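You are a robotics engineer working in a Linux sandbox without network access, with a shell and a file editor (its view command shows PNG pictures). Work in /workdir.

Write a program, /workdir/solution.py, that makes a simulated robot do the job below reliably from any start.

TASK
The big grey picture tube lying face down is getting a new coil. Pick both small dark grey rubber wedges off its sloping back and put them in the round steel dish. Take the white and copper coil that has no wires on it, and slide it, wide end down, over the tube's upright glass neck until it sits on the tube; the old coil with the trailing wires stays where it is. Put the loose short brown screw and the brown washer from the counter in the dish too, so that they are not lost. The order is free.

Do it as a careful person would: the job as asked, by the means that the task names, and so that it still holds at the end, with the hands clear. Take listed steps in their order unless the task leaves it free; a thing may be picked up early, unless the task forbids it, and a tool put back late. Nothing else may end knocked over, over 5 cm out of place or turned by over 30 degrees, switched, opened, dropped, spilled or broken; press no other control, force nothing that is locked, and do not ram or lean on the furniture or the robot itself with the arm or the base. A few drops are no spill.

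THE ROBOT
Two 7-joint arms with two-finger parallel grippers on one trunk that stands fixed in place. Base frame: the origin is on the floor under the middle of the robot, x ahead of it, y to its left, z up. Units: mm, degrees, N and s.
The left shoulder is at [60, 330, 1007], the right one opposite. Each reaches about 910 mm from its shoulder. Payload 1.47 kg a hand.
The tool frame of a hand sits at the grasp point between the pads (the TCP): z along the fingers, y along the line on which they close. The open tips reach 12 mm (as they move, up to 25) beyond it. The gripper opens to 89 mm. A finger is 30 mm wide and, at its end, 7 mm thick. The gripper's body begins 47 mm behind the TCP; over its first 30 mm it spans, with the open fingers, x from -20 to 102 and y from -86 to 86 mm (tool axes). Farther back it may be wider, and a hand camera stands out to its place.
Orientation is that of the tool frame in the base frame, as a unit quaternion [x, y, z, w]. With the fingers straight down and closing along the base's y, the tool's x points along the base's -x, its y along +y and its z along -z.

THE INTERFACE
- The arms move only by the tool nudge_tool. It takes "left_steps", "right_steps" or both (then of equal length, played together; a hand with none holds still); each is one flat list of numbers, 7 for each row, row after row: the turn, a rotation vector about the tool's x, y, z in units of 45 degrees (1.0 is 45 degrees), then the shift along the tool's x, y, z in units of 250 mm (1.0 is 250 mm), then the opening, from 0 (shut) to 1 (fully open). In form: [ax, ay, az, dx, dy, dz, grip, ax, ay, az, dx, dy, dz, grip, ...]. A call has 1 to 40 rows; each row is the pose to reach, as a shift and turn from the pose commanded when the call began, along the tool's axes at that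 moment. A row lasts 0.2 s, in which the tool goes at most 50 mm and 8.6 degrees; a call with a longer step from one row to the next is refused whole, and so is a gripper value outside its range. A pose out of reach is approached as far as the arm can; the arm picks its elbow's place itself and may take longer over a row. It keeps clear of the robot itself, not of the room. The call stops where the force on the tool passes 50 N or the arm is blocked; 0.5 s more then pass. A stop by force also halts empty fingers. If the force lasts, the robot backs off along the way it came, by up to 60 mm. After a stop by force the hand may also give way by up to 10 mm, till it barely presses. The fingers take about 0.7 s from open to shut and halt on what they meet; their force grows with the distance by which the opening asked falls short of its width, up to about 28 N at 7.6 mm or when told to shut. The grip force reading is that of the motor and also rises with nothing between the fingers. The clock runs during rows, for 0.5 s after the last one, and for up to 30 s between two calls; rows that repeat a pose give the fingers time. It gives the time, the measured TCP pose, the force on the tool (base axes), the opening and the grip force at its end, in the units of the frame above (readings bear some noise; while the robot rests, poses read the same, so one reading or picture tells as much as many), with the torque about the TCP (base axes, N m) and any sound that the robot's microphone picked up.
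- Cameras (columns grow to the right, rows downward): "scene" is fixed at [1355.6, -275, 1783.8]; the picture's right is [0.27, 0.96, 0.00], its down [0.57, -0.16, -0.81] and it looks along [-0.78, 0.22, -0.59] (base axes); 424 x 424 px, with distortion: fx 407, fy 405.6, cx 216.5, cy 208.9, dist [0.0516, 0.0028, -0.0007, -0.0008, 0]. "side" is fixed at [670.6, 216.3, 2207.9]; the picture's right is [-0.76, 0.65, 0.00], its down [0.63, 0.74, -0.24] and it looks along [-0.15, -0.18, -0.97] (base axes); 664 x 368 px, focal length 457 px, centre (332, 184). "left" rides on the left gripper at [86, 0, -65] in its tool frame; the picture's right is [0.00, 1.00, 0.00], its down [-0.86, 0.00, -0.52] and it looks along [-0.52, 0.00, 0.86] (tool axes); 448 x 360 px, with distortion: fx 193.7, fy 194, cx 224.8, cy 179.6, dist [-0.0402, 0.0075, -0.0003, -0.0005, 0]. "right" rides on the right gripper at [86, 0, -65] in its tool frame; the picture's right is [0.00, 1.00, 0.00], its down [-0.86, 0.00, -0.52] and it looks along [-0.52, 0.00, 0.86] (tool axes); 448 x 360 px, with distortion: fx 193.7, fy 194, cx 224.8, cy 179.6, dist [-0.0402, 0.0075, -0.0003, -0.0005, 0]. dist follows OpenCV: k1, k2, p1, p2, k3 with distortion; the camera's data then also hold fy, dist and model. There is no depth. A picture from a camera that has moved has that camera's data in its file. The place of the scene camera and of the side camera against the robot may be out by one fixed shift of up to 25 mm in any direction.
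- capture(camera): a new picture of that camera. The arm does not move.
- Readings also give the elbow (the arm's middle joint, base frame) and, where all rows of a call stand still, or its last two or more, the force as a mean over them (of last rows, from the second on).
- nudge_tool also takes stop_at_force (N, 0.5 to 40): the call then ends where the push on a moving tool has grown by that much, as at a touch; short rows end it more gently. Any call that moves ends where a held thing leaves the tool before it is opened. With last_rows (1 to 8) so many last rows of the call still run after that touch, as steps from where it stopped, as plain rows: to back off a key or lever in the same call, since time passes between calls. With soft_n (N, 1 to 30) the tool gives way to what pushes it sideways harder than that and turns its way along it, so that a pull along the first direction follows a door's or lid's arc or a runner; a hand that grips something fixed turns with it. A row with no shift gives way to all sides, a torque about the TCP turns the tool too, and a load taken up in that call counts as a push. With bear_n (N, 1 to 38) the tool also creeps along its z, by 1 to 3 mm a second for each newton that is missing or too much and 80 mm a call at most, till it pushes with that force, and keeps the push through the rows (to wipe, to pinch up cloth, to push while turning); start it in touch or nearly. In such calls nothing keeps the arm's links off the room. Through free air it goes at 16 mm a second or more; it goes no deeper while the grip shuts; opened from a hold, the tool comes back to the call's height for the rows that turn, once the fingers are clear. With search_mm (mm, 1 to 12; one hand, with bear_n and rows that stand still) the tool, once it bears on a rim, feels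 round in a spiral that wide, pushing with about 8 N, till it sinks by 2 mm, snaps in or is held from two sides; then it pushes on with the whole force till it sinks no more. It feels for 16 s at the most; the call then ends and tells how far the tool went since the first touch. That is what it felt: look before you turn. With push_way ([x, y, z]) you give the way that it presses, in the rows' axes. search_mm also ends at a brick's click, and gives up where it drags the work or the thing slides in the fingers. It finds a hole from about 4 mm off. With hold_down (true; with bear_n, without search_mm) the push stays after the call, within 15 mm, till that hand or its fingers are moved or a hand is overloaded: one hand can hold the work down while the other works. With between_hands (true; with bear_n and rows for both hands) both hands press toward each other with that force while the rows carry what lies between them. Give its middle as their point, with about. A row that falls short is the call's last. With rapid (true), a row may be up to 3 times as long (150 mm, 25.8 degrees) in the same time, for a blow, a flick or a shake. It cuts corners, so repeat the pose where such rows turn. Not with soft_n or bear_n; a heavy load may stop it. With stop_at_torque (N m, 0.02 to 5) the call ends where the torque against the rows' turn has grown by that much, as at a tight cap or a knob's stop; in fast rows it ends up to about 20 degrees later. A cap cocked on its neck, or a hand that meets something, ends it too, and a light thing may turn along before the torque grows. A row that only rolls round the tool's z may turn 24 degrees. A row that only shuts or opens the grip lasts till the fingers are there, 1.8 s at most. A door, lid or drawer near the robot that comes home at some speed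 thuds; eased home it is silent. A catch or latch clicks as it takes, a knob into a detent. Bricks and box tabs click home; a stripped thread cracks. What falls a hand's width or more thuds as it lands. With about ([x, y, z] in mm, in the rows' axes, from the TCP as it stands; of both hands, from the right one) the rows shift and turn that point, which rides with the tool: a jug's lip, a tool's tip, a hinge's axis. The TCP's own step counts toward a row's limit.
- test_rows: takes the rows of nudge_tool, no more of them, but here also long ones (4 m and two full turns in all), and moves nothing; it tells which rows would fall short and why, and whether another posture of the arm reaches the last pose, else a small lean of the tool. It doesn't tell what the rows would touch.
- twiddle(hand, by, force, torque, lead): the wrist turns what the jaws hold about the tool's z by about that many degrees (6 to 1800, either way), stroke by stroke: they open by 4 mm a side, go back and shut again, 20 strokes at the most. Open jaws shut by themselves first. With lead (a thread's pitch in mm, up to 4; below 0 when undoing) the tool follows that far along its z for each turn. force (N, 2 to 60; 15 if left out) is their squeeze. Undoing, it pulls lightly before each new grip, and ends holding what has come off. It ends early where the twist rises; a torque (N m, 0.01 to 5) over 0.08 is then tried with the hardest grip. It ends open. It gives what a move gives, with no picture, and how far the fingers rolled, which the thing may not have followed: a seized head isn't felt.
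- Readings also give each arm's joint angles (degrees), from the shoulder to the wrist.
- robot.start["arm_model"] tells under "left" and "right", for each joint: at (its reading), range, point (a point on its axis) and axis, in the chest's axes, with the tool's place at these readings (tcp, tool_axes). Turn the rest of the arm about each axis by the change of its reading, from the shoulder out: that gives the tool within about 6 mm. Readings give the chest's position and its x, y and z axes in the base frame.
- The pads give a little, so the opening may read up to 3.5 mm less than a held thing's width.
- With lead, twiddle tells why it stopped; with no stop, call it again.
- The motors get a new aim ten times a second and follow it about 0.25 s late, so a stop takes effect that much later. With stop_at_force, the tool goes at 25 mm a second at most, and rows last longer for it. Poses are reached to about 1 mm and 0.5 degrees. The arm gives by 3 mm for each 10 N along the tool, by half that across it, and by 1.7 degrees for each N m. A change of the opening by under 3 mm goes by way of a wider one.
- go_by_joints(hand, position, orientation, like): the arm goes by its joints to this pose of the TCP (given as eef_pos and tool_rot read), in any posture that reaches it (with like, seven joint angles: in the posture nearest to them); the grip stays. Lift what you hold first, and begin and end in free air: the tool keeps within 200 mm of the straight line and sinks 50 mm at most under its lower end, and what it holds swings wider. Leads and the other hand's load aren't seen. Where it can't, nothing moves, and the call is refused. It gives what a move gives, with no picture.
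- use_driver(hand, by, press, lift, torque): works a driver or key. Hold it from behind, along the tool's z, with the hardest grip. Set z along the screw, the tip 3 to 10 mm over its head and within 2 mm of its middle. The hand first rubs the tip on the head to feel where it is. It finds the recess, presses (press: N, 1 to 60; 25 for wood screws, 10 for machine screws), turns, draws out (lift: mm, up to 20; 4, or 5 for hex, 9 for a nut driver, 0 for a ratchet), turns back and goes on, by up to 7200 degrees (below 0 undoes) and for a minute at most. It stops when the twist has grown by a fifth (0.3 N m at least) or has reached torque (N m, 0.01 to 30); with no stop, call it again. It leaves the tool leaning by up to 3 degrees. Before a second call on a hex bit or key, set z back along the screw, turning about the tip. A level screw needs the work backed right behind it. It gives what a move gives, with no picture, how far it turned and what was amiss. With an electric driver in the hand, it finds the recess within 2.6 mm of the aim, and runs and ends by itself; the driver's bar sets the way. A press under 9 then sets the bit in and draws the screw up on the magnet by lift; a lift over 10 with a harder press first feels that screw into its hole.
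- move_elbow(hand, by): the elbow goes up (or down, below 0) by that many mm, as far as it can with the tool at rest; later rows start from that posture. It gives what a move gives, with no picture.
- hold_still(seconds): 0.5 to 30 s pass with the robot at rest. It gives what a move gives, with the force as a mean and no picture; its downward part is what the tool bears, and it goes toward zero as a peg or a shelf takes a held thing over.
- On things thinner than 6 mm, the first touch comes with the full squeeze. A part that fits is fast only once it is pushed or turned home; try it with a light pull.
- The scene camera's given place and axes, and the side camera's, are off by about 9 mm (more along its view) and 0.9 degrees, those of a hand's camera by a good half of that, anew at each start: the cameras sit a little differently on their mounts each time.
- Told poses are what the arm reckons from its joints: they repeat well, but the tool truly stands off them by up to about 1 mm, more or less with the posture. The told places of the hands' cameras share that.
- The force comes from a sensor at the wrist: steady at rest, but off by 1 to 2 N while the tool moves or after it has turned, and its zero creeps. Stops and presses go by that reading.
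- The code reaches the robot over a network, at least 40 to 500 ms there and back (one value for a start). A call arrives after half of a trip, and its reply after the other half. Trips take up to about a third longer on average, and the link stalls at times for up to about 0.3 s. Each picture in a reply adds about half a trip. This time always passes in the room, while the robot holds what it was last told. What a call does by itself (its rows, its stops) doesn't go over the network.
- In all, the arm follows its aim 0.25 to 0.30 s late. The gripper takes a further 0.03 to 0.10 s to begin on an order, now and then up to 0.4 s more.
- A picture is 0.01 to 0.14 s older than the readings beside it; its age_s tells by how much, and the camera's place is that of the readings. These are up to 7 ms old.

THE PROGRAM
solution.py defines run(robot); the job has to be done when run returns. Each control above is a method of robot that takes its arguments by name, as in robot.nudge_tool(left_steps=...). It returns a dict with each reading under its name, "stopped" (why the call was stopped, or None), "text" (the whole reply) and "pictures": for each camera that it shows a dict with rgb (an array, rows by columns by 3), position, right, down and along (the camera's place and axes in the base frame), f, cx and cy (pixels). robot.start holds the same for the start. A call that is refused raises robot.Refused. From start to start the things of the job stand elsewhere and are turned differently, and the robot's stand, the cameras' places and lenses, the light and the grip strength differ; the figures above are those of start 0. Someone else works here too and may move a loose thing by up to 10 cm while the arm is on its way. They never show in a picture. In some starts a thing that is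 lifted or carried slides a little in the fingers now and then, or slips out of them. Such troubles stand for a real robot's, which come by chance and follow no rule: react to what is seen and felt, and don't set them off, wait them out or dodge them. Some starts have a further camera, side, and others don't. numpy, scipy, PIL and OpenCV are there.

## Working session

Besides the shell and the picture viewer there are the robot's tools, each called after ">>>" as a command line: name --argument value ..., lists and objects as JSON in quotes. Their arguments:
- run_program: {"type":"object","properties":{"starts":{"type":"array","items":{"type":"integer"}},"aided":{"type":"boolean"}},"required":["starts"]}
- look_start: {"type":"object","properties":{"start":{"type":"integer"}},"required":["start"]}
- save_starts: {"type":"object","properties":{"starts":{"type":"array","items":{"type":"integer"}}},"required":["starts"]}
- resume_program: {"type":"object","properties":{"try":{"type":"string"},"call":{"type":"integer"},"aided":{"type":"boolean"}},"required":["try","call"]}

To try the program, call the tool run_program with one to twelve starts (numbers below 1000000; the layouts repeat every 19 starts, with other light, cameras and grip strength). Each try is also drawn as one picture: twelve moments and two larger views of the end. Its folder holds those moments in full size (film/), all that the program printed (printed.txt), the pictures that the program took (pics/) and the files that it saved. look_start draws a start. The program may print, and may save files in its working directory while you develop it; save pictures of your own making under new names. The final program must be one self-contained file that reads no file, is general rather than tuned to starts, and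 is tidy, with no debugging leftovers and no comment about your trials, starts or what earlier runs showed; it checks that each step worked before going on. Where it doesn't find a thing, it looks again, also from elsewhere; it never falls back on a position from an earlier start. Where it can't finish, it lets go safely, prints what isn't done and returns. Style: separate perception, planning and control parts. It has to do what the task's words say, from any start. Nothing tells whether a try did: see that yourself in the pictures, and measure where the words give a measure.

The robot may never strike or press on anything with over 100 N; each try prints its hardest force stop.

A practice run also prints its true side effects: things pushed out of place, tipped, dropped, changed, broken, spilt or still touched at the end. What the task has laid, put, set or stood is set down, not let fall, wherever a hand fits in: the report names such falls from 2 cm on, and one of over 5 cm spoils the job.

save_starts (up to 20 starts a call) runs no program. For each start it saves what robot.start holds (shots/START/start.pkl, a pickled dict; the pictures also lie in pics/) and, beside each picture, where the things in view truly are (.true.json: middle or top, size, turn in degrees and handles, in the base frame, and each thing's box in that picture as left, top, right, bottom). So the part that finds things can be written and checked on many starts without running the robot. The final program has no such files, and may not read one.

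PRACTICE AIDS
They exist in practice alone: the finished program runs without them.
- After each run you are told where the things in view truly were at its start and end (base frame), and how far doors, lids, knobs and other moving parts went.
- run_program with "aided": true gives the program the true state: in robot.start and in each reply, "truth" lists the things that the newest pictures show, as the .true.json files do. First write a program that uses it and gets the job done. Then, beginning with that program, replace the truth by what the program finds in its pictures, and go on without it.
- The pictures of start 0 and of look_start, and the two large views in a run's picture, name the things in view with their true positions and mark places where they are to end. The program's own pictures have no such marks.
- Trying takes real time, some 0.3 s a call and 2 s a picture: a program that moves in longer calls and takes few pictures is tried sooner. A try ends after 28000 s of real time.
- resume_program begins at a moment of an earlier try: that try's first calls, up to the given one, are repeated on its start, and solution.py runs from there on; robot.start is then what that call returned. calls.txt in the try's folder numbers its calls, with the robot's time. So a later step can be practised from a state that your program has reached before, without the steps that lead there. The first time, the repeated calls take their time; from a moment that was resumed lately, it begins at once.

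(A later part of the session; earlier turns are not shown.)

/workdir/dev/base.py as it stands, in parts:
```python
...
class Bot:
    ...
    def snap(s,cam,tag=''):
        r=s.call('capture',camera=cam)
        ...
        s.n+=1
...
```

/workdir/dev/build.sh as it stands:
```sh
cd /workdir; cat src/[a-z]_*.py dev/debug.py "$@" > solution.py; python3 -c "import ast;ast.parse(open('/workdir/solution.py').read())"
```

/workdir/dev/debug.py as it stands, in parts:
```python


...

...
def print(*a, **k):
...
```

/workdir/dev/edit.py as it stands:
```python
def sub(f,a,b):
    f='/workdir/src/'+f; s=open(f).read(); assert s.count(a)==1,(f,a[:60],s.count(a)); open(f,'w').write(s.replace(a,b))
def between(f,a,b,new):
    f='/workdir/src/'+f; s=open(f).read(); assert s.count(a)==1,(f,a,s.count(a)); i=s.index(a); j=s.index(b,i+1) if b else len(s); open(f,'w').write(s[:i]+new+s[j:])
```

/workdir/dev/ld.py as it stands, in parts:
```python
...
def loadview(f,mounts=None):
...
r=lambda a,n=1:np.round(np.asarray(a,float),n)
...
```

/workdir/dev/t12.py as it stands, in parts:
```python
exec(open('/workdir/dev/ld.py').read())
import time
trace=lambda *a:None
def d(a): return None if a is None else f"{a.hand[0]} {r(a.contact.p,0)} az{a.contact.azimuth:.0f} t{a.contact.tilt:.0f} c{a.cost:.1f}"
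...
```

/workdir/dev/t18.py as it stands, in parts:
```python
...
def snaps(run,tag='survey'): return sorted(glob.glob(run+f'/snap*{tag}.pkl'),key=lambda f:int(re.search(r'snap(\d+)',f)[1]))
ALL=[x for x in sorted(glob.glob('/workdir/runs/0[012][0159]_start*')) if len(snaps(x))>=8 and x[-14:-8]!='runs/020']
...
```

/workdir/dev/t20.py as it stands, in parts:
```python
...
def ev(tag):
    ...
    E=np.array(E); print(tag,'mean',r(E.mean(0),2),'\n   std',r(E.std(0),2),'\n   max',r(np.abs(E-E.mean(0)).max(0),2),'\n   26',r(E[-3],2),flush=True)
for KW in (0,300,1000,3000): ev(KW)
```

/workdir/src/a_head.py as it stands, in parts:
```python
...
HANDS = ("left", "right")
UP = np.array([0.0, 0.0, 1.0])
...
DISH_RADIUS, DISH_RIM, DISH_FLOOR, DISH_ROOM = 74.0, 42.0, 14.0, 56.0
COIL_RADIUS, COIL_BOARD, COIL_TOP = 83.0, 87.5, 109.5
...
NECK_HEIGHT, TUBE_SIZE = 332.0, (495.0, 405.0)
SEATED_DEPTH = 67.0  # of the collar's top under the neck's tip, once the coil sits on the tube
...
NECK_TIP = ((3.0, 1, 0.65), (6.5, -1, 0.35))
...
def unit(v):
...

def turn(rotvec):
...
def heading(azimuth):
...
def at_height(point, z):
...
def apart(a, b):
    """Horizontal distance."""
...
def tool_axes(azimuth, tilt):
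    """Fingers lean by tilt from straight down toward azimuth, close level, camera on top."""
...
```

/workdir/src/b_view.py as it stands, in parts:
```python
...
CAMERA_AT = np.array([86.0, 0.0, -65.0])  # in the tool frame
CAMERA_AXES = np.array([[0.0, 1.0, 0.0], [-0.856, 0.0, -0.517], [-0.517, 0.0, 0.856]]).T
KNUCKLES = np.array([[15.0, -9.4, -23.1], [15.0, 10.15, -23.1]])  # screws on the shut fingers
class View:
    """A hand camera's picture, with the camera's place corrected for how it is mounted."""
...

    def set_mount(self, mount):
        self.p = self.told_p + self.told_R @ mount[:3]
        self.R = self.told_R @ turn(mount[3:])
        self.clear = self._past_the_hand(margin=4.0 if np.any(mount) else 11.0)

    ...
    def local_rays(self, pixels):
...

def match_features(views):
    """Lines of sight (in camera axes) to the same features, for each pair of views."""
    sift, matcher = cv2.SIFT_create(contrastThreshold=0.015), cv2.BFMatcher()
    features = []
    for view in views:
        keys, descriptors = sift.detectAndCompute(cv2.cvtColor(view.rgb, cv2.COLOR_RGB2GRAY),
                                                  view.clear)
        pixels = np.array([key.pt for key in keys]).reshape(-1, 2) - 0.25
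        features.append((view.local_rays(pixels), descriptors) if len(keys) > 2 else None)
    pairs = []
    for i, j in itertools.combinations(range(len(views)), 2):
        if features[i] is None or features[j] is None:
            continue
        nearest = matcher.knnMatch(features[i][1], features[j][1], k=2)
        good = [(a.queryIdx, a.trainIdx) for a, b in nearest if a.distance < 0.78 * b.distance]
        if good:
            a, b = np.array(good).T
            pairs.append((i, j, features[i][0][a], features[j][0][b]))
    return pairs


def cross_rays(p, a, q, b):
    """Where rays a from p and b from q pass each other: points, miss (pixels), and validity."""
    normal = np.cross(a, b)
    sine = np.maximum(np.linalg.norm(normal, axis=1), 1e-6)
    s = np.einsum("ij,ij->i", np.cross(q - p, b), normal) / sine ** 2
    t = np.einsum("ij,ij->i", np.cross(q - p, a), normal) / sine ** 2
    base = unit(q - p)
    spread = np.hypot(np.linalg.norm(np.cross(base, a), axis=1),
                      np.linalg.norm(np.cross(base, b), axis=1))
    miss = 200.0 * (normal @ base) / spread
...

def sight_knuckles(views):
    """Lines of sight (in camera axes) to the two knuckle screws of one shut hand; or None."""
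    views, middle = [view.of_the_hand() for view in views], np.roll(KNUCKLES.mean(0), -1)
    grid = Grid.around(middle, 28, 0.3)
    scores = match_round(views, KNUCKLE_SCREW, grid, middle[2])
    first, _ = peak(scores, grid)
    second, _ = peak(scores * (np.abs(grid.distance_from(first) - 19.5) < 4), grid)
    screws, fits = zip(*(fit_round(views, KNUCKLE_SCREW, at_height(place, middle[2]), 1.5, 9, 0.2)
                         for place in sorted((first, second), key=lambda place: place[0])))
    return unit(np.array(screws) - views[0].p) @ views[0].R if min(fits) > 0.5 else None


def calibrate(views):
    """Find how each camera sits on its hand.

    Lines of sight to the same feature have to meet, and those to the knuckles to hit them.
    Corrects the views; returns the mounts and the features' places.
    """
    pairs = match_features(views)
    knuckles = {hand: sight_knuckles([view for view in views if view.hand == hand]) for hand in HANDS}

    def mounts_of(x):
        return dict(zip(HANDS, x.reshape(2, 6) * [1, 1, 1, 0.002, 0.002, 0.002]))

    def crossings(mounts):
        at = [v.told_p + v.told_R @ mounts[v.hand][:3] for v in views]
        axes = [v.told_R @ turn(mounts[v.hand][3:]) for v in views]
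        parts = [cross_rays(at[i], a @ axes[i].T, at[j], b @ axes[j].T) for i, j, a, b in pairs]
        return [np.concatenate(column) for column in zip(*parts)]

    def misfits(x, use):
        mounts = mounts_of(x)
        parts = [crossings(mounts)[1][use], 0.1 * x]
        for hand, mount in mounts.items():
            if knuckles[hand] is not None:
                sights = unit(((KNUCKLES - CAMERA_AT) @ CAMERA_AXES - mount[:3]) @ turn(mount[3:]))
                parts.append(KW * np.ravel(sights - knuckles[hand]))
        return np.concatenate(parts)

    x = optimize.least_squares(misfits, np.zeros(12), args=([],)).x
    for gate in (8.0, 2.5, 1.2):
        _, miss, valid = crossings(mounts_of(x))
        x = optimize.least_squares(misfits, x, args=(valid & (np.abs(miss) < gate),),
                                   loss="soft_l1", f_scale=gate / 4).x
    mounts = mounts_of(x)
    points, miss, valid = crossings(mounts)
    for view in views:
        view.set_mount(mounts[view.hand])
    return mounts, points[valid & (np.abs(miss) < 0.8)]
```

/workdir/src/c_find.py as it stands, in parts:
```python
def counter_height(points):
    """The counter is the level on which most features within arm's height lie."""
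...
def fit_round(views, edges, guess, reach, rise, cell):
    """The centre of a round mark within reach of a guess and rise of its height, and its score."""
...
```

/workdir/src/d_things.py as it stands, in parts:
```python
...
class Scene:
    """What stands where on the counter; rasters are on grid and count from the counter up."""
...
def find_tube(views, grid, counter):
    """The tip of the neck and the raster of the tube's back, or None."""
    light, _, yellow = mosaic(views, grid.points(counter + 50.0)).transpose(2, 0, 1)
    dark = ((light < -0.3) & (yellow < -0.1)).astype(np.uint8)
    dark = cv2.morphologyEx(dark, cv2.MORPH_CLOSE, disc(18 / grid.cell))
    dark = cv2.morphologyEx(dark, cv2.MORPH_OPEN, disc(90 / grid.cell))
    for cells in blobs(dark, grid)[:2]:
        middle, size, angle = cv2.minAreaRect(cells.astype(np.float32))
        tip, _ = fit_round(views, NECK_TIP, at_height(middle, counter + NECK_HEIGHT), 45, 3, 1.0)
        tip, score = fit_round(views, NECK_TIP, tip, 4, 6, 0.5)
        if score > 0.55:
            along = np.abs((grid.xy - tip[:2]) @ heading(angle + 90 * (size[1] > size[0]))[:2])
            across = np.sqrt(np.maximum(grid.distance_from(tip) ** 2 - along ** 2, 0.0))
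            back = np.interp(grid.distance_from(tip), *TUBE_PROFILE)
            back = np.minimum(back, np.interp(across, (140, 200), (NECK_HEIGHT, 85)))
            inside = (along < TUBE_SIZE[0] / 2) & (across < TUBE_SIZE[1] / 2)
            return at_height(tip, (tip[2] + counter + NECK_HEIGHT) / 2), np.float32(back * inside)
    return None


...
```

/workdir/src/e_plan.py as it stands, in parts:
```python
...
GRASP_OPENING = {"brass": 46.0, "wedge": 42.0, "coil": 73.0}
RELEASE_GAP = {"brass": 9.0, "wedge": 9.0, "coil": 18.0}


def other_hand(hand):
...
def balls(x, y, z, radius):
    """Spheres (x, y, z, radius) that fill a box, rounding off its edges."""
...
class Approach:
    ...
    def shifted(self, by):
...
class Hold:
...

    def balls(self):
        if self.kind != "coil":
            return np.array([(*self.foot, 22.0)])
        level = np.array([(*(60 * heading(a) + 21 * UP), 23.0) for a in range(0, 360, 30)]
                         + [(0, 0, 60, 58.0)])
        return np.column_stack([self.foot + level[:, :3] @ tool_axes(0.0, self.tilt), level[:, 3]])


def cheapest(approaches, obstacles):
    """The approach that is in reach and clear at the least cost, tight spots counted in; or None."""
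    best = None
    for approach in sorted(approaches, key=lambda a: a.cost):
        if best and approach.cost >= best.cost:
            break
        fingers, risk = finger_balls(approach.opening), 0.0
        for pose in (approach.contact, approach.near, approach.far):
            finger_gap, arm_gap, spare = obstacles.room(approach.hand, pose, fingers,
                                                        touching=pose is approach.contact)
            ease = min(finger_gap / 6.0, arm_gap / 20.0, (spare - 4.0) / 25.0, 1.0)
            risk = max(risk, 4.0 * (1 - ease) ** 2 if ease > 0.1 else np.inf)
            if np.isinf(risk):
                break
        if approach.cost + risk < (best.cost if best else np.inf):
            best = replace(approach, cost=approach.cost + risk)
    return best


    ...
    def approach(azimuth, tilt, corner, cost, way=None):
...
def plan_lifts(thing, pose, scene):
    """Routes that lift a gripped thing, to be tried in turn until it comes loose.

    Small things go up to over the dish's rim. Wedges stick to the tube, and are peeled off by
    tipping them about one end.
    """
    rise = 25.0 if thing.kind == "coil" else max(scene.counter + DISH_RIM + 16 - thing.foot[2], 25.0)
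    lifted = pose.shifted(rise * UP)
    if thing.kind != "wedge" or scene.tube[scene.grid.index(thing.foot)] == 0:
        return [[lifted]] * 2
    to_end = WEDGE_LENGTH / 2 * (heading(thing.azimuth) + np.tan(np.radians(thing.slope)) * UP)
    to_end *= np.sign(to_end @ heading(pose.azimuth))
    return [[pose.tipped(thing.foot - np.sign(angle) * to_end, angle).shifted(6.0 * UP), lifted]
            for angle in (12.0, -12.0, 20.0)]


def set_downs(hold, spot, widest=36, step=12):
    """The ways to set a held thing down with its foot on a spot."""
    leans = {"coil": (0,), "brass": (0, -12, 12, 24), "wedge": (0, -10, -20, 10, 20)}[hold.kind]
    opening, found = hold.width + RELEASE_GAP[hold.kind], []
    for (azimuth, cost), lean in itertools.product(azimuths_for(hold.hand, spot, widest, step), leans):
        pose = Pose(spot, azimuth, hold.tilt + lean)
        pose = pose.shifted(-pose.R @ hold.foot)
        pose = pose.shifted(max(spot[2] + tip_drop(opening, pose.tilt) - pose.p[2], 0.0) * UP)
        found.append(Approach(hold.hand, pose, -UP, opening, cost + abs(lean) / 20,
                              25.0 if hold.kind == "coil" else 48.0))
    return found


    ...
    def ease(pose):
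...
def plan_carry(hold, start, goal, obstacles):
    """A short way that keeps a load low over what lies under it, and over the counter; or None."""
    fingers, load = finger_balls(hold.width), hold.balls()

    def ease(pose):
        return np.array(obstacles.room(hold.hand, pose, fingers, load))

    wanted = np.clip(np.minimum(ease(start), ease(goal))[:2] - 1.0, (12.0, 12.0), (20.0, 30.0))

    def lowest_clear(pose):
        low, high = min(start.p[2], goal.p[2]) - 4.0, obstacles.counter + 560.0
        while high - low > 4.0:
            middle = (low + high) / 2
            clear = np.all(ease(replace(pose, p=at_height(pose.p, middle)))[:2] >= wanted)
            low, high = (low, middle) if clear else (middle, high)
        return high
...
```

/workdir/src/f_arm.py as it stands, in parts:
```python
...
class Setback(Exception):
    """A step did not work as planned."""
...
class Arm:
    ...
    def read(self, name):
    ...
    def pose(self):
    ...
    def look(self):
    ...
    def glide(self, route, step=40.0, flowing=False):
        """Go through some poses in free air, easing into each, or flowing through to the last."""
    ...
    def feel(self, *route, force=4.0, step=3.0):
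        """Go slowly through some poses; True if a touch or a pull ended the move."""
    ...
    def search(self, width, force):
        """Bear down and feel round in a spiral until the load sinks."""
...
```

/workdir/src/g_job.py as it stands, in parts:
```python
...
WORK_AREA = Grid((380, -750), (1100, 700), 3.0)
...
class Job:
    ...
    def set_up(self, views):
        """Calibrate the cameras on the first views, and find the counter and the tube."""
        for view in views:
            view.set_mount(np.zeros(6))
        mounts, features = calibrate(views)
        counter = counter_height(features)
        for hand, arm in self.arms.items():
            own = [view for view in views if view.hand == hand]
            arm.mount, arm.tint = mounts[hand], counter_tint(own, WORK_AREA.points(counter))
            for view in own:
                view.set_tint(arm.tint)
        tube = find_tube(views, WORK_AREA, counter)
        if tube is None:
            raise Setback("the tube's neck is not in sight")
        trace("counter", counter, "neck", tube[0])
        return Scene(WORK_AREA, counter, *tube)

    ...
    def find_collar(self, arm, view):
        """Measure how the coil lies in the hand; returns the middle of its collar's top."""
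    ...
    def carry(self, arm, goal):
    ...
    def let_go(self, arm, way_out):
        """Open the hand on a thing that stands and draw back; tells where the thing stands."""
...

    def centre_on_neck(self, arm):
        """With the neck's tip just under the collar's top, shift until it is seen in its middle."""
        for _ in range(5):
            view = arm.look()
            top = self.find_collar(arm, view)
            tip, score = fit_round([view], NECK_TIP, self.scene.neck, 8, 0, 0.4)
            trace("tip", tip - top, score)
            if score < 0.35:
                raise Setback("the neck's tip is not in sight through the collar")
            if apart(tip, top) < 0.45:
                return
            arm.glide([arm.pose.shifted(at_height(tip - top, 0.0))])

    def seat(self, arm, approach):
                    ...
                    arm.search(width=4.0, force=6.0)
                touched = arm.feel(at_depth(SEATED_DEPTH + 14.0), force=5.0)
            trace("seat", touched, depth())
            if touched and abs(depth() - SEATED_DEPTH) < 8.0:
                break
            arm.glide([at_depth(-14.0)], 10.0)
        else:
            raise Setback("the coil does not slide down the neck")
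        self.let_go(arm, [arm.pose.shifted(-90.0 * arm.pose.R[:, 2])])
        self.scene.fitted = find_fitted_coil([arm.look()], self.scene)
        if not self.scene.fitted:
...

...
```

```bash
cd /workdir && cat > dev/t21.py <<'EOF'
__name__='x'; exec(open('/workdir/dev/t18.py').read())
trace=lambda *a:None
KW=1000
for run in ALL[-8:]:
    V=[loadview(f) for f in snaps(run)[:8]]
    pairs=match_features(V); kn={h:sight_knuckles([v for v in V if v.hand==h]) for h in HANDS}
    m,P=calibrate(V)
    x0=np.concatenate([m[h]/[1,1,1,.002,.002,.002] for h in HANDS])
    def lens(a,q):
        f=a[:,:2]/a[:,2:]; r2=(f**2).sum(1,keepdims=True); return unit(np.c_[f*(1+0.002*q[0]+0.002*q[3]*r2)+q[1:3]/194,np.ones(len(f))])
    def res(x,use,mode):
        M=dict(zip(HANDS,x[:12].reshape(2,6)*[1,1,1,.002,.002,.002])); Q=dict(zip(HANDS,x[12:20].reshape(2,4)*('l' in mode))); W=x[20:].reshape(8,6)*('v' in mode)
        at=[v.told_p+v.told_R@M[v.hand][:3]+w[:3] for v,w in zip(V,W)]; ax=[v.told_R@turn(M[v.hand][3:]+w[3:]*0.002) for v,w in zip(V,W)]
        parts=[cross_rays(at[i],lens(a,Q[V[i].hand])@ax[i].T,at[j],lens(b,Q[V[j].hand])@ax[j].T) for i,j,a,b in pairs]
        pts,miss,valid=[np.concatenate(c) for c in zip(*parts)]
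        if use is None: return pts,miss,valid
        out=[miss[use],0.06*x[:12],0.05*x[12:20],0.5*x[20:]]
        for h in HANDS: out.append(KW*np.ravel(unit(((KNUCKLES-CAMERA_AT)@CAMERA_AXES-M[h][:3])@turn(M[h][3:]))-lens(kn[h],Q[h])))
        return np.concatenate(out)
    print(run[-11:])
    for mode in ('','l','v'):
        x=np.r_[x0,np.zeros(56)]
        for gate in (3,1.5):
            _,miss,valid=res(x,None,mode); use=valid&(np.abs(miss)<gate)
            x=optimize.least_squares(res,x,args=(use,mode),loss='soft_l1',f_scale=0.4).x
        pts,miss,valid=res(x,None,mode)
        print('  ',mode or '-',r(np.median(np.abs(miss[valid&(np.abs(miss)<2)])),3),'z',r(counter_height(pts[valid&(np.abs(miss)<0.8)])),r(x[:12]),r(x[12:20]) if mode=='l' else '',r(np.abs(x[20:]).reshape(8,6).max(0)) if mode=='v' else '')
EOF
python3 dev/t21.py
```

```text
011_start21
   - 0.22 z 899.9 [ 3.8 -5.5 -5.4 -0.5  0.   0.8  2.7 -0.4  3.3  1.4 -1.7  1. ]  
   l 0.226 z 899.0 [ 3.8 -5.6 -5.6  0.6 -0.9  0.6  2.6 -0.5  3.1  2.7 -2.7  0.6] [-1.1  0.4  0.7  1.3 -0.4  0.5  0.8 -0.3] 
   v 0.212 z 901.0 [ 4.  -5.3 -5.5  0.2 -0.5  1.2  2.8 -0.3  3.2  1.9 -2.8  0.8]  [0.4 0.5 1.  0.4 0.3 0.4]
011_start23
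   - 0.246 z 901.7 [  3.1  -4.9 -10.6   1.6   4.5  -2.7   3.5  -2.4   3.2  -4.6   3.3   1. ]  
   l 0.237 z 900.3 [  3.3  -4.9 -10.9   1.9   4.6  -1.7   3.6  -2.6   2.   -1.1   4.2   1.3] [-2.1 -0.3  0.3  1.  -5.4 -0.5  1.8  0.2] 
   v 0.248 z 900.7 [  3.1  -4.8 -10.6   2.    5.1  -1.3   3.5  -2.4   3.1  -4.7   3.7   1.6]  [1.1 0.2 1.  0.5 0.6 0.4]
011_start24
   - 0.236 z 903.6 [-3.5  2.3 -3.4 -2.6 -4.8 -0.8 -1.5  0.3 -8.8  1.  -1.6  0.8]  
   l 0.237 z 904.7 [-3.5  2.5 -4.1 -3.3 -5.  -0.6 -1.5  0.4 -9.7  2.3 -1.1  1. ] [-4.2  0.2 -1.  -0.1 -4.8 -0.3  0.2  0.4] 
   v 0.213 z 903.5 [-3.1  2.2 -3.5 -2.7 -6.8  0.1 -1.5  0.3 -8.7  0.7 -1.5  0.8]  [1.  0.5 0.4 0.5 1.4 0.7]
011_start27
   - 0.294 z 898.4 [ 0.8  0.1  6.2 -2.3  1.9 -4.1  3.   4.5  0.8  1.9  4.9  6.3]  
   l 0.256 z 898.4 [ 0.9  0.2  6.5 -4.2  0.4 -3.3  2.8  4.6  0.4  2.5  3.   5.3] [-0.   0.6 -1.   2.1 -3.1  1.  -0.1  1.9] 
   v 0.258 z 901.1 [ 0.7  0.2  6.1 -1.4  2.7 -4.   3.3  4.7  0.7  2.9  3.2  6.3]  [0.6 0.6 1.  0.3 0.4 1.2]
025_start25
   - 0.203 z 900.4 [ 2.1 -1.9 -3.2 -0.8  2.2  2.8 -1.7  0.1 -0.9 -2.1  2.2  0.1]  
   l 0.198 z 899.2 [ 2.2 -1.8 -3.4 -1.5  2.7  3.2 -1.7  0.2 -1.3 -2.2  2.4  0.1] [-1.8 -0.3 -0.6  1.3 -2.2 -0.2 -0.4  0.2] 
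   v 0.195 z 902.3 [ 1.9 -1.8 -3.2 -0.7  3.5  2.9 -1.7  0.1 -0.9 -1.9  2.2  0.1]  [0.6 0.5 1.  0.6 0.3 0.8]
025_start26
   - 0.327 z 904.1 [-3.  -3.5 11.8 -3.1  1.3 -2.5  5.7 -2.9  6.3 -1.7 -0.3  5.5]  
   l 0.308 z 906.5 [-3.2 -3.6 12.1 -2.7  1.7 -3.4  5.5 -2.8  6.8 -3.  -3.4  4.6] [ 4.  -0.   0.7 -2.1  3.4  1.5 -0.7 -2.7] 
   v 0.207 z 901.3 [-3.  -3.2 11.8 -1.9  0.9 -2.7  5.6 -2.8  6.3 -1.1 -1.2  3.5]  [1.4 0.9 0.6 0.4 2.6 2.8]
025_start28
   - 0.205 z 901.8 [ 5.4 -0.9 -3.9  0.5  1.1  1.6  1.3  0.4  0.6 -0.9 -3.7  4.7]  
   l 0.192 z 900.4 [ 5.4 -1.  -4.3  1.2  0.2  1.6  1.2  0.4 -0.1  1.  -3.7  4.3] [-2.6  0.4  0.2  0.8 -4.1  0.1  0.8  1.9] 
   v 0.195 z 902.3 [ 5.6 -0.9 -3.9  1.   0.6  2.5  1.4  0.5  0.6 -0.6 -4.1  5.2]  [1.  0.4 0.7 0.8 0.5 0.7]
025_start29
   - 0.231 z 901.7 [ 0.9  3.9  1.4  1.5 -0.7 -2.  -0.  -2.8  0.9 -3.7  4.8  0.2]  
   l 0.224 z 899.0 [ 0.8  3.6  0.8  4.2 -1.4 -2.4 -0.1 -2.8 -0.  -1.5  3.4 -0.4] [-1.6  0.4  1.7 -1.2 -5.2  0.7  0.7 -0.8] 
   v 0.208 z 899.6 [ 1.   3.9  1.4  1.8 -1.6 -1.7  0.2 -2.8  1.  -3.6  4.   0.7]  [0.9 0.2 1.  0.5 0.7 0.5]
```

```bash
cd /workdir && cat > dev/t22.py <<'EOF'
__name__='x'; exec(open('/workdir/dev/t18.py').read())
trace=lambda *a:None
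KW=1000
run='/workdir/runs/025_start26'
F=snaps(run)[:24]
V=[loadview(f) for f in F]
pairs=[p for p in match_features(V) if np.linalg.norm(V[p[0]].p-V[p[1]].p)>20]; kn={h:sight_knuckles([v for v in V if v.hand==h]) for h in HANDS}
m,P=calibrate(V[:8])
n=len(V)
def res(x,use):
    M=dict(zip(HANDS,x[:12].reshape(2,6)*[1,1,1,.002,.002,.002])); W=x[12:].reshape(n,6)
    at=[v.told_p+v.told_R@M[v.hand][:3]+w[:3] for v,w in zip(V,W)]; ax=[turn(w[3:]*0.002)@v.told_R@turn(M[v.hand][3:]) for v,w in zip(V,W)]
    I=np.concatenate([np.full(len(a),i) for i,j,a,b in pairs])
    parts=[cross_rays(at[i],a@ax[i].T,at[j],b@ax[j].T) for i,j,a,b in pairs]
    pts,miss,valid=[np.concatenate(c) for c in zip(*parts)]
    if use is None: return pts,miss,valid
    out=[miss[use],0.06*x[:12],0.7*x[12:]]
    for h in HANDS: out.append(KW*np.ravel(unit(((KNUCKLES-CAMERA_AT)@CAMERA_AXES-M[h][:3])@turn(M[h][3:]))-kn[h]))
    return np.concatenate(out)
x=np.r_[np.concatenate([m[h]/[1,1,1,.002,.002,.002] for h in HANDS]),np.zeros(6*n)]
for gate in (3,1.5):
    _,miss,valid=res(x,None); use=valid&(np.abs(miss)<gate)
    x=optimize.least_squares(res,x,args=(use,),loss='soft_l1',f_scale=0.4,max_nfev=12).x
pts,miss,valid=res(x,None)
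print(r(np.median(np.abs(miss[valid&(np.abs(miss)<2)])),3),'z',r(counter_height(pts[valid&(np.abs(miss)<0.8)])),r(x[:12]))
for f,w,v in zip(F,x[12:].reshape(n,6),V): print(os.path.basename(f)[:12],r(w),v.rd[v.hand+'_joint angles'])
EOF
python3 dev/t22.py
```

```text
0.176 z 898.6 [-3.  -3.4 12.  -4.   2.3 -1.7  5.5 -3.   6.2 -2.1 -0.1  3.1]
snap00_left_ [-0.3  2.  -0.  -0.9  0.  -0.1] [-0.4, -46.3, 0.2, 114.0, 0.1, 67.0, -0.2]
snap01_left_ [-2.   1.   0.1  1.2 -0.7  2.3] [-47.8, -21.7, 73.1, 75.3, -20.8, 87.4, 60.0]
snap02_left_ [-0.9 -0.1 -0.1  1.8 -0.4  0.5] [-25.9, -4.7, 27.5, 68.5, 1.3, 90.4, 2.4]
snap03_left_ [ 0.1  0.1  0.6 -1.8 -0.2 -2. ] [-22.6, -14.2, -20.9, 89.8, 49.4, 93.5, -75.8]
snap04_right [ 0.5  0.1  0.7 -0.2 -0.2  0.2] [0.6, -46.2, -0.2, 113.7, -0.3, 67.6, 0.1]
snap05_right [ 0.2  0.1 -0.3  0.7 -0.3 -0.4] [-8.2, 15.7, 73.2, 60.4, -61.4, 109.3, 75.2]
snap06_right [-0.1 -0.2  0.4  0.5 -0.3 -0.5] [-53.8, 29.7, 98.7, 64.7, -44.4, 90.2, 22.7]
snap07_right [ 0.6 -0.8 -0.1  0.1  0.1 -0.8] [-95.9, 78.4, 141.5, 93.6, -42.5, 88.2, -20.2]
snap08_left_ [-1.8  0.1 -0.1 -0.3 -0.2 -0.2] [-56.4, -59.1, 34.1, 104.2, 32.0, 76.6, 4.1]
snap09_left_ [-2.1 -0.3  0.3  0.2  0.5 -0.4] [-49.7, -35.6, 51.4, 87.5, 40.5, 74.8, -15.4]
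snap10_left_ [-0.4 -0.7 -0.5  1.2  1.3  0.6] [-85.2, -20.9, 76.8, 65.4, 24.8, 87.8, -2.7]
snap11_left_ [ 0.4 -1.  -0.3  0.4  0.1 -0.5] [-69.5, -15.1, 35.7, 78.1, 33.8, 88.2, -41.0]
snap12_right [ 0.4  0.2 -0.2  0.2 -0.2 -0.5] [-112.4, 60.2, 147.6, 103.3, -42.9, 89.2, 9.8]
snap13_right [ 0.3 -0.1  0.7  0.6  0.1 -0. ] [-93.3, 26.7, 117.5, 81.6, -38.6, 82.7, 26.4]
snap14_right [ 0.2  0.3  0.2  0.3 -0.2  0.1] [-77.3, -8.4, 93.7, 67.9, 3.0, 87.1, 13.7]
snap15_right [ 0.7  0.1 -0.  -1.1 -0.5 -0.2] [-19.2, -32.4, 18.9, 105.7, 41.7, 68.1, -42.3]
snap16_left_ [-0.3  0.   0.  -0.7  0.3 -1.3] [-67.2, -56.1, 19.0, 109.9, 49.3, 88.5, -36.9]
snap17_left_ [-1.8 -0.  -1.5  0.3  0.2  0.3] [-87.7, -67.0, 39.6, 73.1, 48.2, 99.3, 21.0]
snap18_left_ [-0.1 -1.2 -1.3  1.4  0.7 -0.2] [-104.0, -31.0, 61.7, 64.6, 44.6, 103.1, -20.0]
snap19_left_ [ 0.5  0.1  0.5 -1.7  0.5 -2. ] [-80.5, -14.9, 22.8, 89.1, 62.6, 103.7, -82.2]
snap20_right [ 0.4  0.2  0.2 -0.9 -0.1 -0.2] [-35.4, -49.2, 12.9, 112.6, 27.1, 73.3, -21.2]
snap21_right [ 0.4  1.1 -0.4 -0.1 -0.   0.4] [-81.7, -43.4, 67.7, 64.3, 20.4, 91.5, 37.7]
snap22_right [-0.  -0.   0.4  0.1  0.4  0.6] [-110.1, -17.9, 97.1, 66.0, 24.1, 83.1, -10.4]
snap23_right [ 0.1 -0.3 -0.4 -1.5 -0.1  0.3] [-62.3, -11.7, 10.8, 92.2, 58.1, 100.2, -85.9]
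```

```bash
cd /workdir && python3 - <<'EOF'
exec(open('/workdir/dev/edit.py').read())
between('b_view.py','def match_features(views):','def sight_knuckles','''def match_features(views):
    """Features seen in two views: the views' numbers and the lines of sight, in camera axes."""
    sift, matcher = cv2.SIFT_create(contrastThreshold=0.015), cv2.BFMatcher()
    features = {}
    for number, view in enumerate(views):
        keys, descriptors = sift.detectAndCompute(cv2.cvtColor(view.rgb, cv2.COLOR_RGB2GRAY),
                                                  view.clear)
        if len(keys) > 2:
            features[number] = view.local_rays(np.array([key.pt for key in keys]) - 0.25), descriptors
    matches = [((i, j), (features[i][0][best.queryIdx], features[j][0][best.trainIdx]))
               for i, j in itertools.combinations(features, 2)
               for best, second in matcher.knnMatch(features[i][1], features[j][1], k=2)
               if best.distance < 0.78 * second.distance]
    return np.array([numbers for numbers, _ in matches]), np.array([rays for _, rays in matches])


def cross_rays(p, a, q, b):
    """Where rays a from p and b from q pass each other: points, miss (pixels), and validity."""
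    normal, base = np.cross(a, b), unit(q - p)
    sine = np.maximum(np.linalg.norm(normal, axis=1), 1e-6)
    s = np.sum(np.cross(q - p, b) * normal, axis=1) / sine ** 2
    t = np.sum(np.cross(q - p, a) * normal, axis=1) / sine ** 2
    spread = np.hypot(np.linalg.norm(np.cross(base, a), axis=1),
                      np.linalg.norm(np.cross(base, b), axis=1))
    miss = 200.0 * np.sum(normal * base, axis=1) / spread
    valid = (s > 80) & (t > 80) & (s < 1500) & (sine > 0.12)
    return (p + s[:, None] * a + q + t[:, None] * b) / 2, miss, valid


''')
between('b_view.py','def calibrate(views):',None,'''def calibrate(views):
    """Find how each camera sits on its hand, and how each view departs from its told pose.

    Lines of sight to the same feature have to meet, and those to the knuckles to hit them.
    Corrects the views; returns the mounts and the features' places.
    """
    numbers, rays = match_features(views)
    knuckles = {hand: sight_knuckles([view for view in views if view.hand == hand]) for hand in HANDS}
    spreads = np.array([[5.0] * 3 + [0.008] * 3] * len(HANDS) + [[VP] * 3 + [VR] * 3] * len(views))

    def corrections(x):
        """The mounts, and for each view its mount with its own departure."""
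        shifts = x.reshape(-1, 6) * spreads
        mounts = dict(zip(HANDS, shifts))
        return mounts, [mounts[view.hand] + own for view, own in zip(views, shifts[len(HANDS):])]

    def crossings(x):
        at, axes = map(np.array, zip(*map(View.corrected, views, corrections(x)[1])))
        sights = np.einsum("nkij,nkj->kni", axes[numbers], rays)
        return cross_rays(at[numbers[:, 0]], sights[0], at[numbers[:, 1]], sights[1])

    def misfits(x, use, tolerance):
        miss = crossings(x)[1][use]
        parts = [miss / np.sqrt(1 + np.abs(miss) / tolerance) / MS, x]
        for hand, mount in corrections(x)[0].items():
            if knuckles[hand] is not None:
                sights = unit(((KNUCKLES - CAMERA_AT) @ CAMERA_AXES - mount[:3]) @ turn(mount[3:]))
                parts.append(np.ravel(sights - knuckles[hand]) / KS)
        return np.concatenate(parts)

    x = optimize.least_squares(misfits, np.zeros(spreads.size), args=([], 1.0)).x
    for gate in (8.0, 3.0, 1.5):
        _, miss, valid = crossings(x)
        x = optimize.least_squares(misfits, x, args=(valid & (np.abs(miss) < gate), gate / 4),
                                   ftol=1e-4).x
    mounts, own_mounts = corrections(x)
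    for view, mount in zip(views, own_mounts):
        view.set_mount(mount)
    points, miss, valid = crossings(x)
    return mounts, points[valid & (np.abs(miss) < 0.8)]
''')
sub('b_view.py','''    def set_mount(self, mount):
        self.p = self.told_p + self.told_R @ mount[:3]
        self.R = self.told_R @ turn(mount[3:])
''','''    def corrected(self, mount):
        """The camera's place and axes, given a shift and a turn in its own axes."""
        return self.told_p + self.told_R @ mount[:3], self.told_R @ turn(mount[3:])

    def set_mount(self, mount):
        self.p, self.R = self.corrected(mount)
''')
s=open('/workdir/dev/t20.py').read()
s=s.replace("for KW in (0,300,1000,3000): ev(KW)","import time\nfor VP,VR,MS,KS in ((0.6,0.001,0.3,0.001),(0.6,0.001,0.3,10),(1,0.002,0.3,0.001),(0.6,0.001,0.3,0.0003)): t0=time.time();ev((VP,VR,MS,KS));print(time.time()-t0)")
open('/workdir/dev/t20.py','w').write(s)
EOF
python3 dev/t20.py
```

```text
(0.6, 0.001, 0.3, 0.001) mean [  0.74  -0.09  -0.13  -1.36   0.89   0.21   0.09  -1.     0.7  638.1 ] 
   std [ 0.95  0.76  0.72  0.79  0.03  0.96  0.76  0.96  0.04 79.71] 
   max [  1.77   2.25   1.72   1.64   0.06   1.85   1.59   2.     0.09 159.9 ] 
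   26 [ -0.07   2.16   0.05  -3.     0.94   1.7   -0.98  -3.     0.65 579.  ]
42.85433506965637
(0.6, 0.001, 0.3, 10) mean [  7.69  -0.21   0.19  -1.5    0.85   0.5    0.45  -0.5    0.64 616.  ] 
   std [ 27.01   2.05   1.14   1.79   0.12   1.48   1.44   3.38   0.11 100.75] 
   max [119.76   6.4    3.83   4.5    0.42   3.06   3.7    9.5    0.3  221.  ] 
   26 [ 14.7    3.23   0.53  -1.5    0.94   1.72  -1.01   0.     0.64 579.  ]
29.82072114944458
(1, 0.002, 0.3, 0.001) mean [  1.36  -0.09  -0.07  -1.21   0.89   0.15   0.23  -0.79   0.7  640.05] 
   std [ 1.75  0.73  0.7   0.75  0.03  1.21  0.68  1.1   0.05 80.29] 
   max [  4.29   1.51   1.67   1.79   0.06   2.4    1.58   2.29   0.09 160.95] 
   26 [ -0.25   0.79   0.29  -1.5    0.94   1.15  -0.65  -1.5    0.7  585.  ]
26.933786630630493
(0.6, 0.001, 0.3, 0.0003) mean [  0.66  -0.05  -0.12  -1.36   0.89   0.21   0.1   -0.93   0.7  638.14] 
   std [ 1.64  0.74  0.68  0.79  0.03  0.98  0.66  0.98  0.05 80.13] 
   max [  4.85   2.01   1.72   1.64   0.06   1.85   1.53   2.07   0.09 159.86] 
   26 [ -4.19   1.95   0.62  -3.     0.93   1.81  -0.25  -3.     0.63 576.  ]
24.91499161720276
```

```bash
cd /workdir && python3 - <<'EOF'
exec(open('/workdir/dev/edit.py').read())
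sub('b_view.py','[[VP] * 3 + [VR] * 3]','[[0.7] * 3 + [0.0013] * 3]')
sub('b_view.py',' / tolerance) / MS, x]',' / tolerance) / 0.3, x]')
sub('b_view.py','knuckles[hand]) / KS)','knuckles[hand]) / 0.001)')
EOF
for r in 011_start19 011_start20 011_start27 011_start21 011_start23 011_start24 010_start3; do echo == $r; f=runs/$r/trace.txt; [ -f $f ] || f=runs/$r/printed.txt; grep -n -B6 -A1 "left the tool" $f | cut -c1-170; done
```

```text
== 011_start19
48-held 18.9
49-   r [ 594.7   81.6 1169.1] 69 36 19.1 [-0.2  0.   0.1] 
50-store [ 632.8 -129.1  944. ] 19.32 20.32 -1.0
51-   r [ 601.5 -139.8 1067.9] 19 20 19.1 [-1.4  0.4  0.3] 
52-snap 10 store t 79.6
53-dish [ 617.7 -143.6] 0.63
54:   r [ 619.8 -135.5 1021.6] 19 20 0.0 [ 0.1 -0.3 -0.1] stopped in row 7 (right hand): the held thing left the tool; the commanded pose is now the
55-Setback: the rubber wedge slipped out of the fingers.
== 011_start20
232-touch True -0.17
233-   l [ 779.3  -86.2 1011.9] -18 60 72.9 [-0.1  0.1  0.3] 
234-held 51.5
235-   l [ 779.4  -86.7 1070.3] -18 60 51.5 [-0.3  0.2 -4.3] 
236-snap 46 take t 330.1
237-collar [-0.5  0.5  3. ] 0.93
238:   l [ 708.8   72.9 1273.4] -12 61 0.0 [-0.5  1.5  1.3] stopped in row 15 (left hand): the held thing left the tool; the commanded pose is now the
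239-Setback: the coil slipped out of the fingers.
== 011_start27
== 011_start21
296-brass [ 579.4 -114.2] 562.5 0.53 1.0
297-   r [ 579.  -114.3  959.8] 37 0 46.4 [ 0.5 -0.2  0.7] 
298-   r [ 580.2 -114.4  923.6] 37 0 46.4 [-0.2  0.  -0.2] stopped in row 16 (right hand): the force on the tool changed by as much as was asked; the
299-touch True 0.43
300-   r [ 579.9 -113.9  924.3] 37 0 46.4 [ 0.2  0.3 -0.8] 
301-held 25.6
302:   r [ 579.8 -115.5 1048.9] 37 0 0.0 [ 0.   0.  -0.1] stopped in row 12 (right hand): the held thing left the tool; the commanded pose is now th
303-Setback: the screw or washer slipped out of the fingers.
== 011_start23
== 011_start24
== 010_start3
```

```bash
cd /workdir && python3 - <<'EOF'
exec(open('/workdir/dev/edit.py').read())
sub('d_things.py','at_height(middle, counter + NECK_HEIGHT), 45, 3, 1.0)','at_height(middle, counter + NECK_HEIGHT), 45, 7.5, 1.0)')
sub('g_job.py','''        return Scene(WORK_AREA, counter, *tube)''','''        return Scene(WORK_AREA, tube[0][2] - NECK_HEIGHT, *tube)''')
sub('e_plan.py','''RELEASE_GAP = {"brass": 9.0, "wedge": 9.0, "coil": 18.0}
''','''RELEASE_GAP = {"brass": 9.0, "wedge": 9.0, "coil": 18.0}
CARRY_GAP = {"brass": 12.0, "wedge": 18.0, "coil": 20.0}
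''')
between('e_plan.py','    def balls(self):','def cheapest','''    def balls(self):
        """Spheres for the thing, in the tool frame."""
        level = np.array({
            "brass": [(0, 0, 12, 13)],
            "wedge": [(*(along * heading(self.turned) + 9 * UP), 10) for along in (-14, 0, 14)],
            "coil": [(*(60 * heading(a) + 21 * UP), 23) for a in range(0, 360, 30)] + [(0, 0, 60, 58)],
        }[self.kind])
        return np.column_stack([self.foot + level[:, :3] @ tool_axes(0.0, self.tilt), level[:, 3]])


''')
sub('e_plan.py','25.0 if hold.kind == "coil" else 48.0))','25.0 if hold.kind == "coil" else 40.0))')
sub('e_plan.py','scene.counter + DISH_RIM + 16 - thing.foot[2]','scene.counter + DISH_RIM + 12 - thing.foot[2]')
sub('e_plan.py','wanted = np.clip(np.minimum(ease(start), ease(goal))[:2] - 1.0, (12.0, 12.0), (20.0, 30.0))','wanted = CARRY_GAP[hold.kind], np.clip(min(ease(start)[1], ease(goal)[1]) - 1.0, 12.0, 30.0)')
between('g_job.py','    def centre_on_neck(self, arm):','        self.let_go(arm, [arm.pose.shifted(-90.0','''    def centre_on_neck(self, arm, within):
        """With the neck's tip under the collar, shift until it is seen in its middle."""
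        for _ in range(5):
            view = arm.look()
            top = self.find_collar(arm, view)
            tip, score = fit_round([view], NECK_TIP, self.scene.neck, 10, 0, 0.4)
            trace("tip", tip - top, score)
            if score < 0.45 or apart(tip, top) < within:
                return
            arm.glide([arm.pose.shifted(at_height(tip - top, 0.0))])

    def seat(self, arm, approach):
        """Slide the coil down the neck, and let go only once the tube bears it."""
        neck = self.scene.neck

        def depth():
            pose = arm.pose
            return neck[2] - COIL_TOP - (pose.p + pose.R @ arm.hold.foot)[2]

        def at_depth(wanted):
            return arm.pose.shifted((depth() - wanted) * UP)

        def sink():
            return arm.feel(at_depth(SEATED_DEPTH + 14.0), force=5.0)

        self.carry(arm, approach.contact)
        arm.glide([arm.pose.shifted(at_height(neck - self.find_collar(arm, arm.look()), 0.0))])
        arm.way_out = [arm.pose]
        for attempt in range(4):
            for stage, within in ((-34.0, 1.5), (-8.0, 0.45)):
                arm.feel(at_depth(stage), force=6.0, step=10.0)
                self.centre_on_neck(arm, within)
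            touched = sink()
            if touched and depth() < SEATED_DEPTH - 8.0:
                if attempt > 0:
                    arm.search(width=4.0, force=6.0)
                touched = sink()
            trace("seat", touched, depth())
            if touched and abs(depth() - SEATED_DEPTH) < 8.0:
                break
            arm.glide([at_depth(-36.0)], 10.0)
        else:
            raise Setback("the coil does not slide down the neck")
''')
EOF
python3 - <<'EOF'
import json,glob
names={}
for f in glob.glob('/workdir/shots/*/pics/*.true.json'):
    for t in json.load(open(f))['things']: names.setdefault(t['name'],set()).add(tuple(t['centre']))
for n,v in names.items(): print(n,len(v),sorted(v)[:2],sorted(v)[-1])
EOF
python3 dev/t12.py | cut -c1-170 | head -30
```

```text
rubber wedge 16 [(523.0, 327.0, 1050.0), (573.0, 227.0, 1050.0)] (676.0, 216.0, 1052.0)
steel parts dish 19 [(486.0, -153.0, 921.0), (494.0, -238.0, 921.0)] (633.0, -117.0, 921.0)
spare yoke 19 [(720.0, -195.0, 955.0), (721.0, -131.0, 955.0)] (893.0, -213.0, 955.0)
picture tube 8 [(637.0, 296.0, 1066.0), (687.0, 196.0, 1066.0)] (737.0, 296.0, 1066.0)
tube screw 19 [(484.0, -394.0, 911.0), (489.0, -443.0, 911.0)] (717.0, -308.0, 911.0)
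tube washer 19 [(461.0, -204.0, 901.0), (483.0, -455.0, 901.0)] (712.0, -329.0, 901.0)
degaussing lead 3 [(675.0, 333.0, 1006.0), (725.0, 283.0, 1006.0)] (775.0, 233.0, 1006.0)
lid 7 [(590.0, -505.0, 1110.0), (640.0, -605.0, 1110.0)] (690.0, -505.0, 1110.0)
enamel mug 5 [(470.0, -505.0, 940.0), (520.0, -555.0, 940.0)] (570.0, -505.0, 940.0)
kettle lid 3 [(478.0, -655.0, 1037.0), (528.0, -655.0, 1037.0)] (528.0, -605.0, 1037.0)
water bottle 3 [(590.0, -505.0, 1006.0), (640.0, -505.0, 1006.0)] (640.0, -455.0, 1006.0)
stove kettle 2 [(495.0, -655.0, 1012.0), (545.0, -605.0, 1012.0)] (545.0, -605.0, 1012.0)
==  1 dish [521. -94.] view ['r [521. -94. 942.] az27 t0 c0.0', 'r [521. -94. 942.] az77 t0 c0.0', 'r [521. -94. 942.] az-23 t0 c0.0']
  wedge l [ 507.  334. 1069.] az-18 t36 c0.2 -> l [542. -89. 945.] az-41 t20 c-1.0 1 carry len 459 straight 438 top 1101 inl 126 0.3s [array([ 27.,  62., 360.]), array([ 
  wedge r [ 571.  203. 1069.] az69 t36 c0.2 -> r [ 492. -110.  945.] az27 t20 c-1.0 1 carry len 359 straight 341 top 1097 inl 107 0.2s [array([ 28.,  62., 104.]), array([
  coil l [ 780.  -86. 1012.] az-18 t60 c0.1 -> l [ 603.  303. 1365.] az-3 t60 c0.0 1 carry len 607 straight 538 top 1365 inl 222 0.3s 
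  brass r [ 566. -416.  930.] az-130 t30 c3.0 -> r [521. -74. 944.] az90 t42 c0.5 1 carry len 346 straight 345 top 987 inl 138 0.3s 
  brass r [ 487. -394.  929.] az-98 t20 c2.0 -> r [ 536. -114.  944.] az54 t20 c1.1 1 carry len 285 straight 284 top 987 inl 102 0.3s 
  t 2.9
==  2 dish [505.  -2.] view ['l [505.  -2. 942.] az-37 t0 c0.0', 'l [505.  -2. 942.] az13 t0 c0.0', 'l [505.  -2. 942.] az-87 t0 c0.0']
  wedge l [ 561.  381. 1069.] az-21 t36 c0.3 -> l [525.   2. 944.] az-35 t20 c-1.0 1 carry len 410 straight 396 top 1097 inl 114 0.3s [array([ 26.,  62., 303.]), array([ 
  wedge l [ 624.  248. 1069.] az72 t36 c0.9 -> l [476.  15. 944.] az-37 t20 c-1.0 1 carry len 304 straight 297 top 1093 inl 66 0.2s [array([ 27.,  62., 100.]), array([27.
  coil l [ 718. -128. 1011.] az-35 t60 c0.0 -> l [ 655.  349. 1364.] az2 t60 c0.0 1 carry len 665 straight 582 top 1365 inl 249 0.4s 
  brass r [ 578. -213.  925.] az13 t0 c0.0 -> r [492. -25. 940.] az35 t0 c0.5 1 carry len 207 straight 207 top 983 inl 81 0.1s 
  brass r [ 675. -338.  925.] az-1 t0 c0.2 -> r [518.  20. 940.] az37 t0 c1.0 1 carry len 391 straight 391 top 983 inl 108 0.2s 
  t 3.4
==  3 dish [ 586. -297.] view ['r [ 586. -297.  939.] az4 t0 c0.0', 'r [ 586. -297.  939.] az54 t0 c0.0', 'r [ 586. -297.  939.] az-46 t0 c0.0']
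  wedge r [ 671.  101. 1066.] az69 t36 c0.4 -> r [ 604. -298.  942.] az3 t20 c-1.0 1 carry len 439 straight 419 top 1094 inl 150 0.2s [array([27., 62., 77.]), array([28.,
  wedge l [ 608.  231. 1066.] az-18 t36 c0.1 -> l [ 563. -307.  942.] az-52 t40 c0.0 1 carry len 569 straight 551 top 1094 inl 108 0.3s [array([ 27.,  62., 284.]), array(
  coil r [ 886. -213. 1008.] az8 t60 c0.0 RELAY r [ 725. -169. 1008.] az14 t60 c4.5 1 carry len 167 straight 167 top 1033 inl 270 0.1s 
  coil l [ 725. -165. 1008.] az-25 t60 c0.1 -> l [ 704.  201. 1362.] az-11 t60 c0.0 1 carry len 552 straight 492 top 1362 inl 249 0.3s 
  brass r [ 702. -310.  924.] az2 t6 c0.5 -> r [ 566. -284.  939.] az5 t6 c0.5 1 carry len 139 straight 139 top 981 inl 111 0.1s 
  brass r [ 573. -477.  922.] az-16 t0 c0.0 -> r [ 586. -271.  938.] az-24 t0 c0.8 1 carry len 206 straight 206 top 980 inl 120 0.1s 
  t 2.8
==  5 dish [499. -80.] view ['l [499. -80. 940.] az-43 t0 c0.0', 'l [499. -80. 940.] az7 t0 c0.0', 'l [499. -80. 940.] az-93 t0 c0.0']
  wedge l [ 559.  332. 1067.] az-18 t36 c0.2 -> l [519. -75. 943.] az-41 t20 c-1.0 1 carry len 438 straight 424 top 1095 inl 105 0.3s [array([ 27.,  62., 321.]), array([ 
  wedge r [ 623.  201. 1067.] az72 t36 c0.5 -> r [470. -97. 943.] az30 t20 c-1.0 1 carry len 365 straight 352 top 1095 inl 57 0.2s [array([26., 62., 63.]), array([ 27.,  
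  coil l [ 792.  -46. 1009.] az-15 t60 c0.1 -> l [ 654.  301. 1362.] az-3 t60 c0.0 1 carry len 567 straight 496 top 1363 inl 240 0.3s 
  brass r [ 544. -291.  923.] az5 t0 c0.0 -> r [486. -57. 938.] az63 t0 c0.5 1 carry len 241 straight 240 top 981 inl 72 0.2s 
  brass r [633.  25. 927.] az92 t20 c2.1 -> r [ 514. -100.  942.] az57 t20 c1.2 1 carry len 211 straight 173 top 1007 inl 102 0.1s 
  t 2.8
==  7 dish [ 627. -191.] view ['r [ 627. -191.  940.] az14 t0 c0.0', 'r [ 627. -191.  940.] az64 t0 c0.0', 'r [ 627. -191.  940.] az-36 t0 c0.0']
```

```bash
cd /workdir && sh dev/build.sh; cat > dev/lg.sh <<'EOF'
#!/bin/sh
# compact log of a run
f=/workdir/runs/$1/trace.txt; [ -f $f ] || f=/workdir/runs/$1/printed.txt
grep -v "^   [lr] \|^snap.*survey\|^spot \[ *\(9[0-9][0-9]\|1[0-9][0-9][0-9]\)" $f | sed 's/^snap \([0-9]*\) \([a-z_]*\) t \(.*\)/#\1/' | tr '\n' ';' | sed 's/  */ /g; s/;grasp/\ngrasp/g; s/;Setback/\n  SETBACK/g' | sed -E "s/(wedge|brass) \[[^;]* 0\.[0-2][0-9]?;//g" | cut -c1-${2:-420}
echo
EOF
```

```text
(no output)
```

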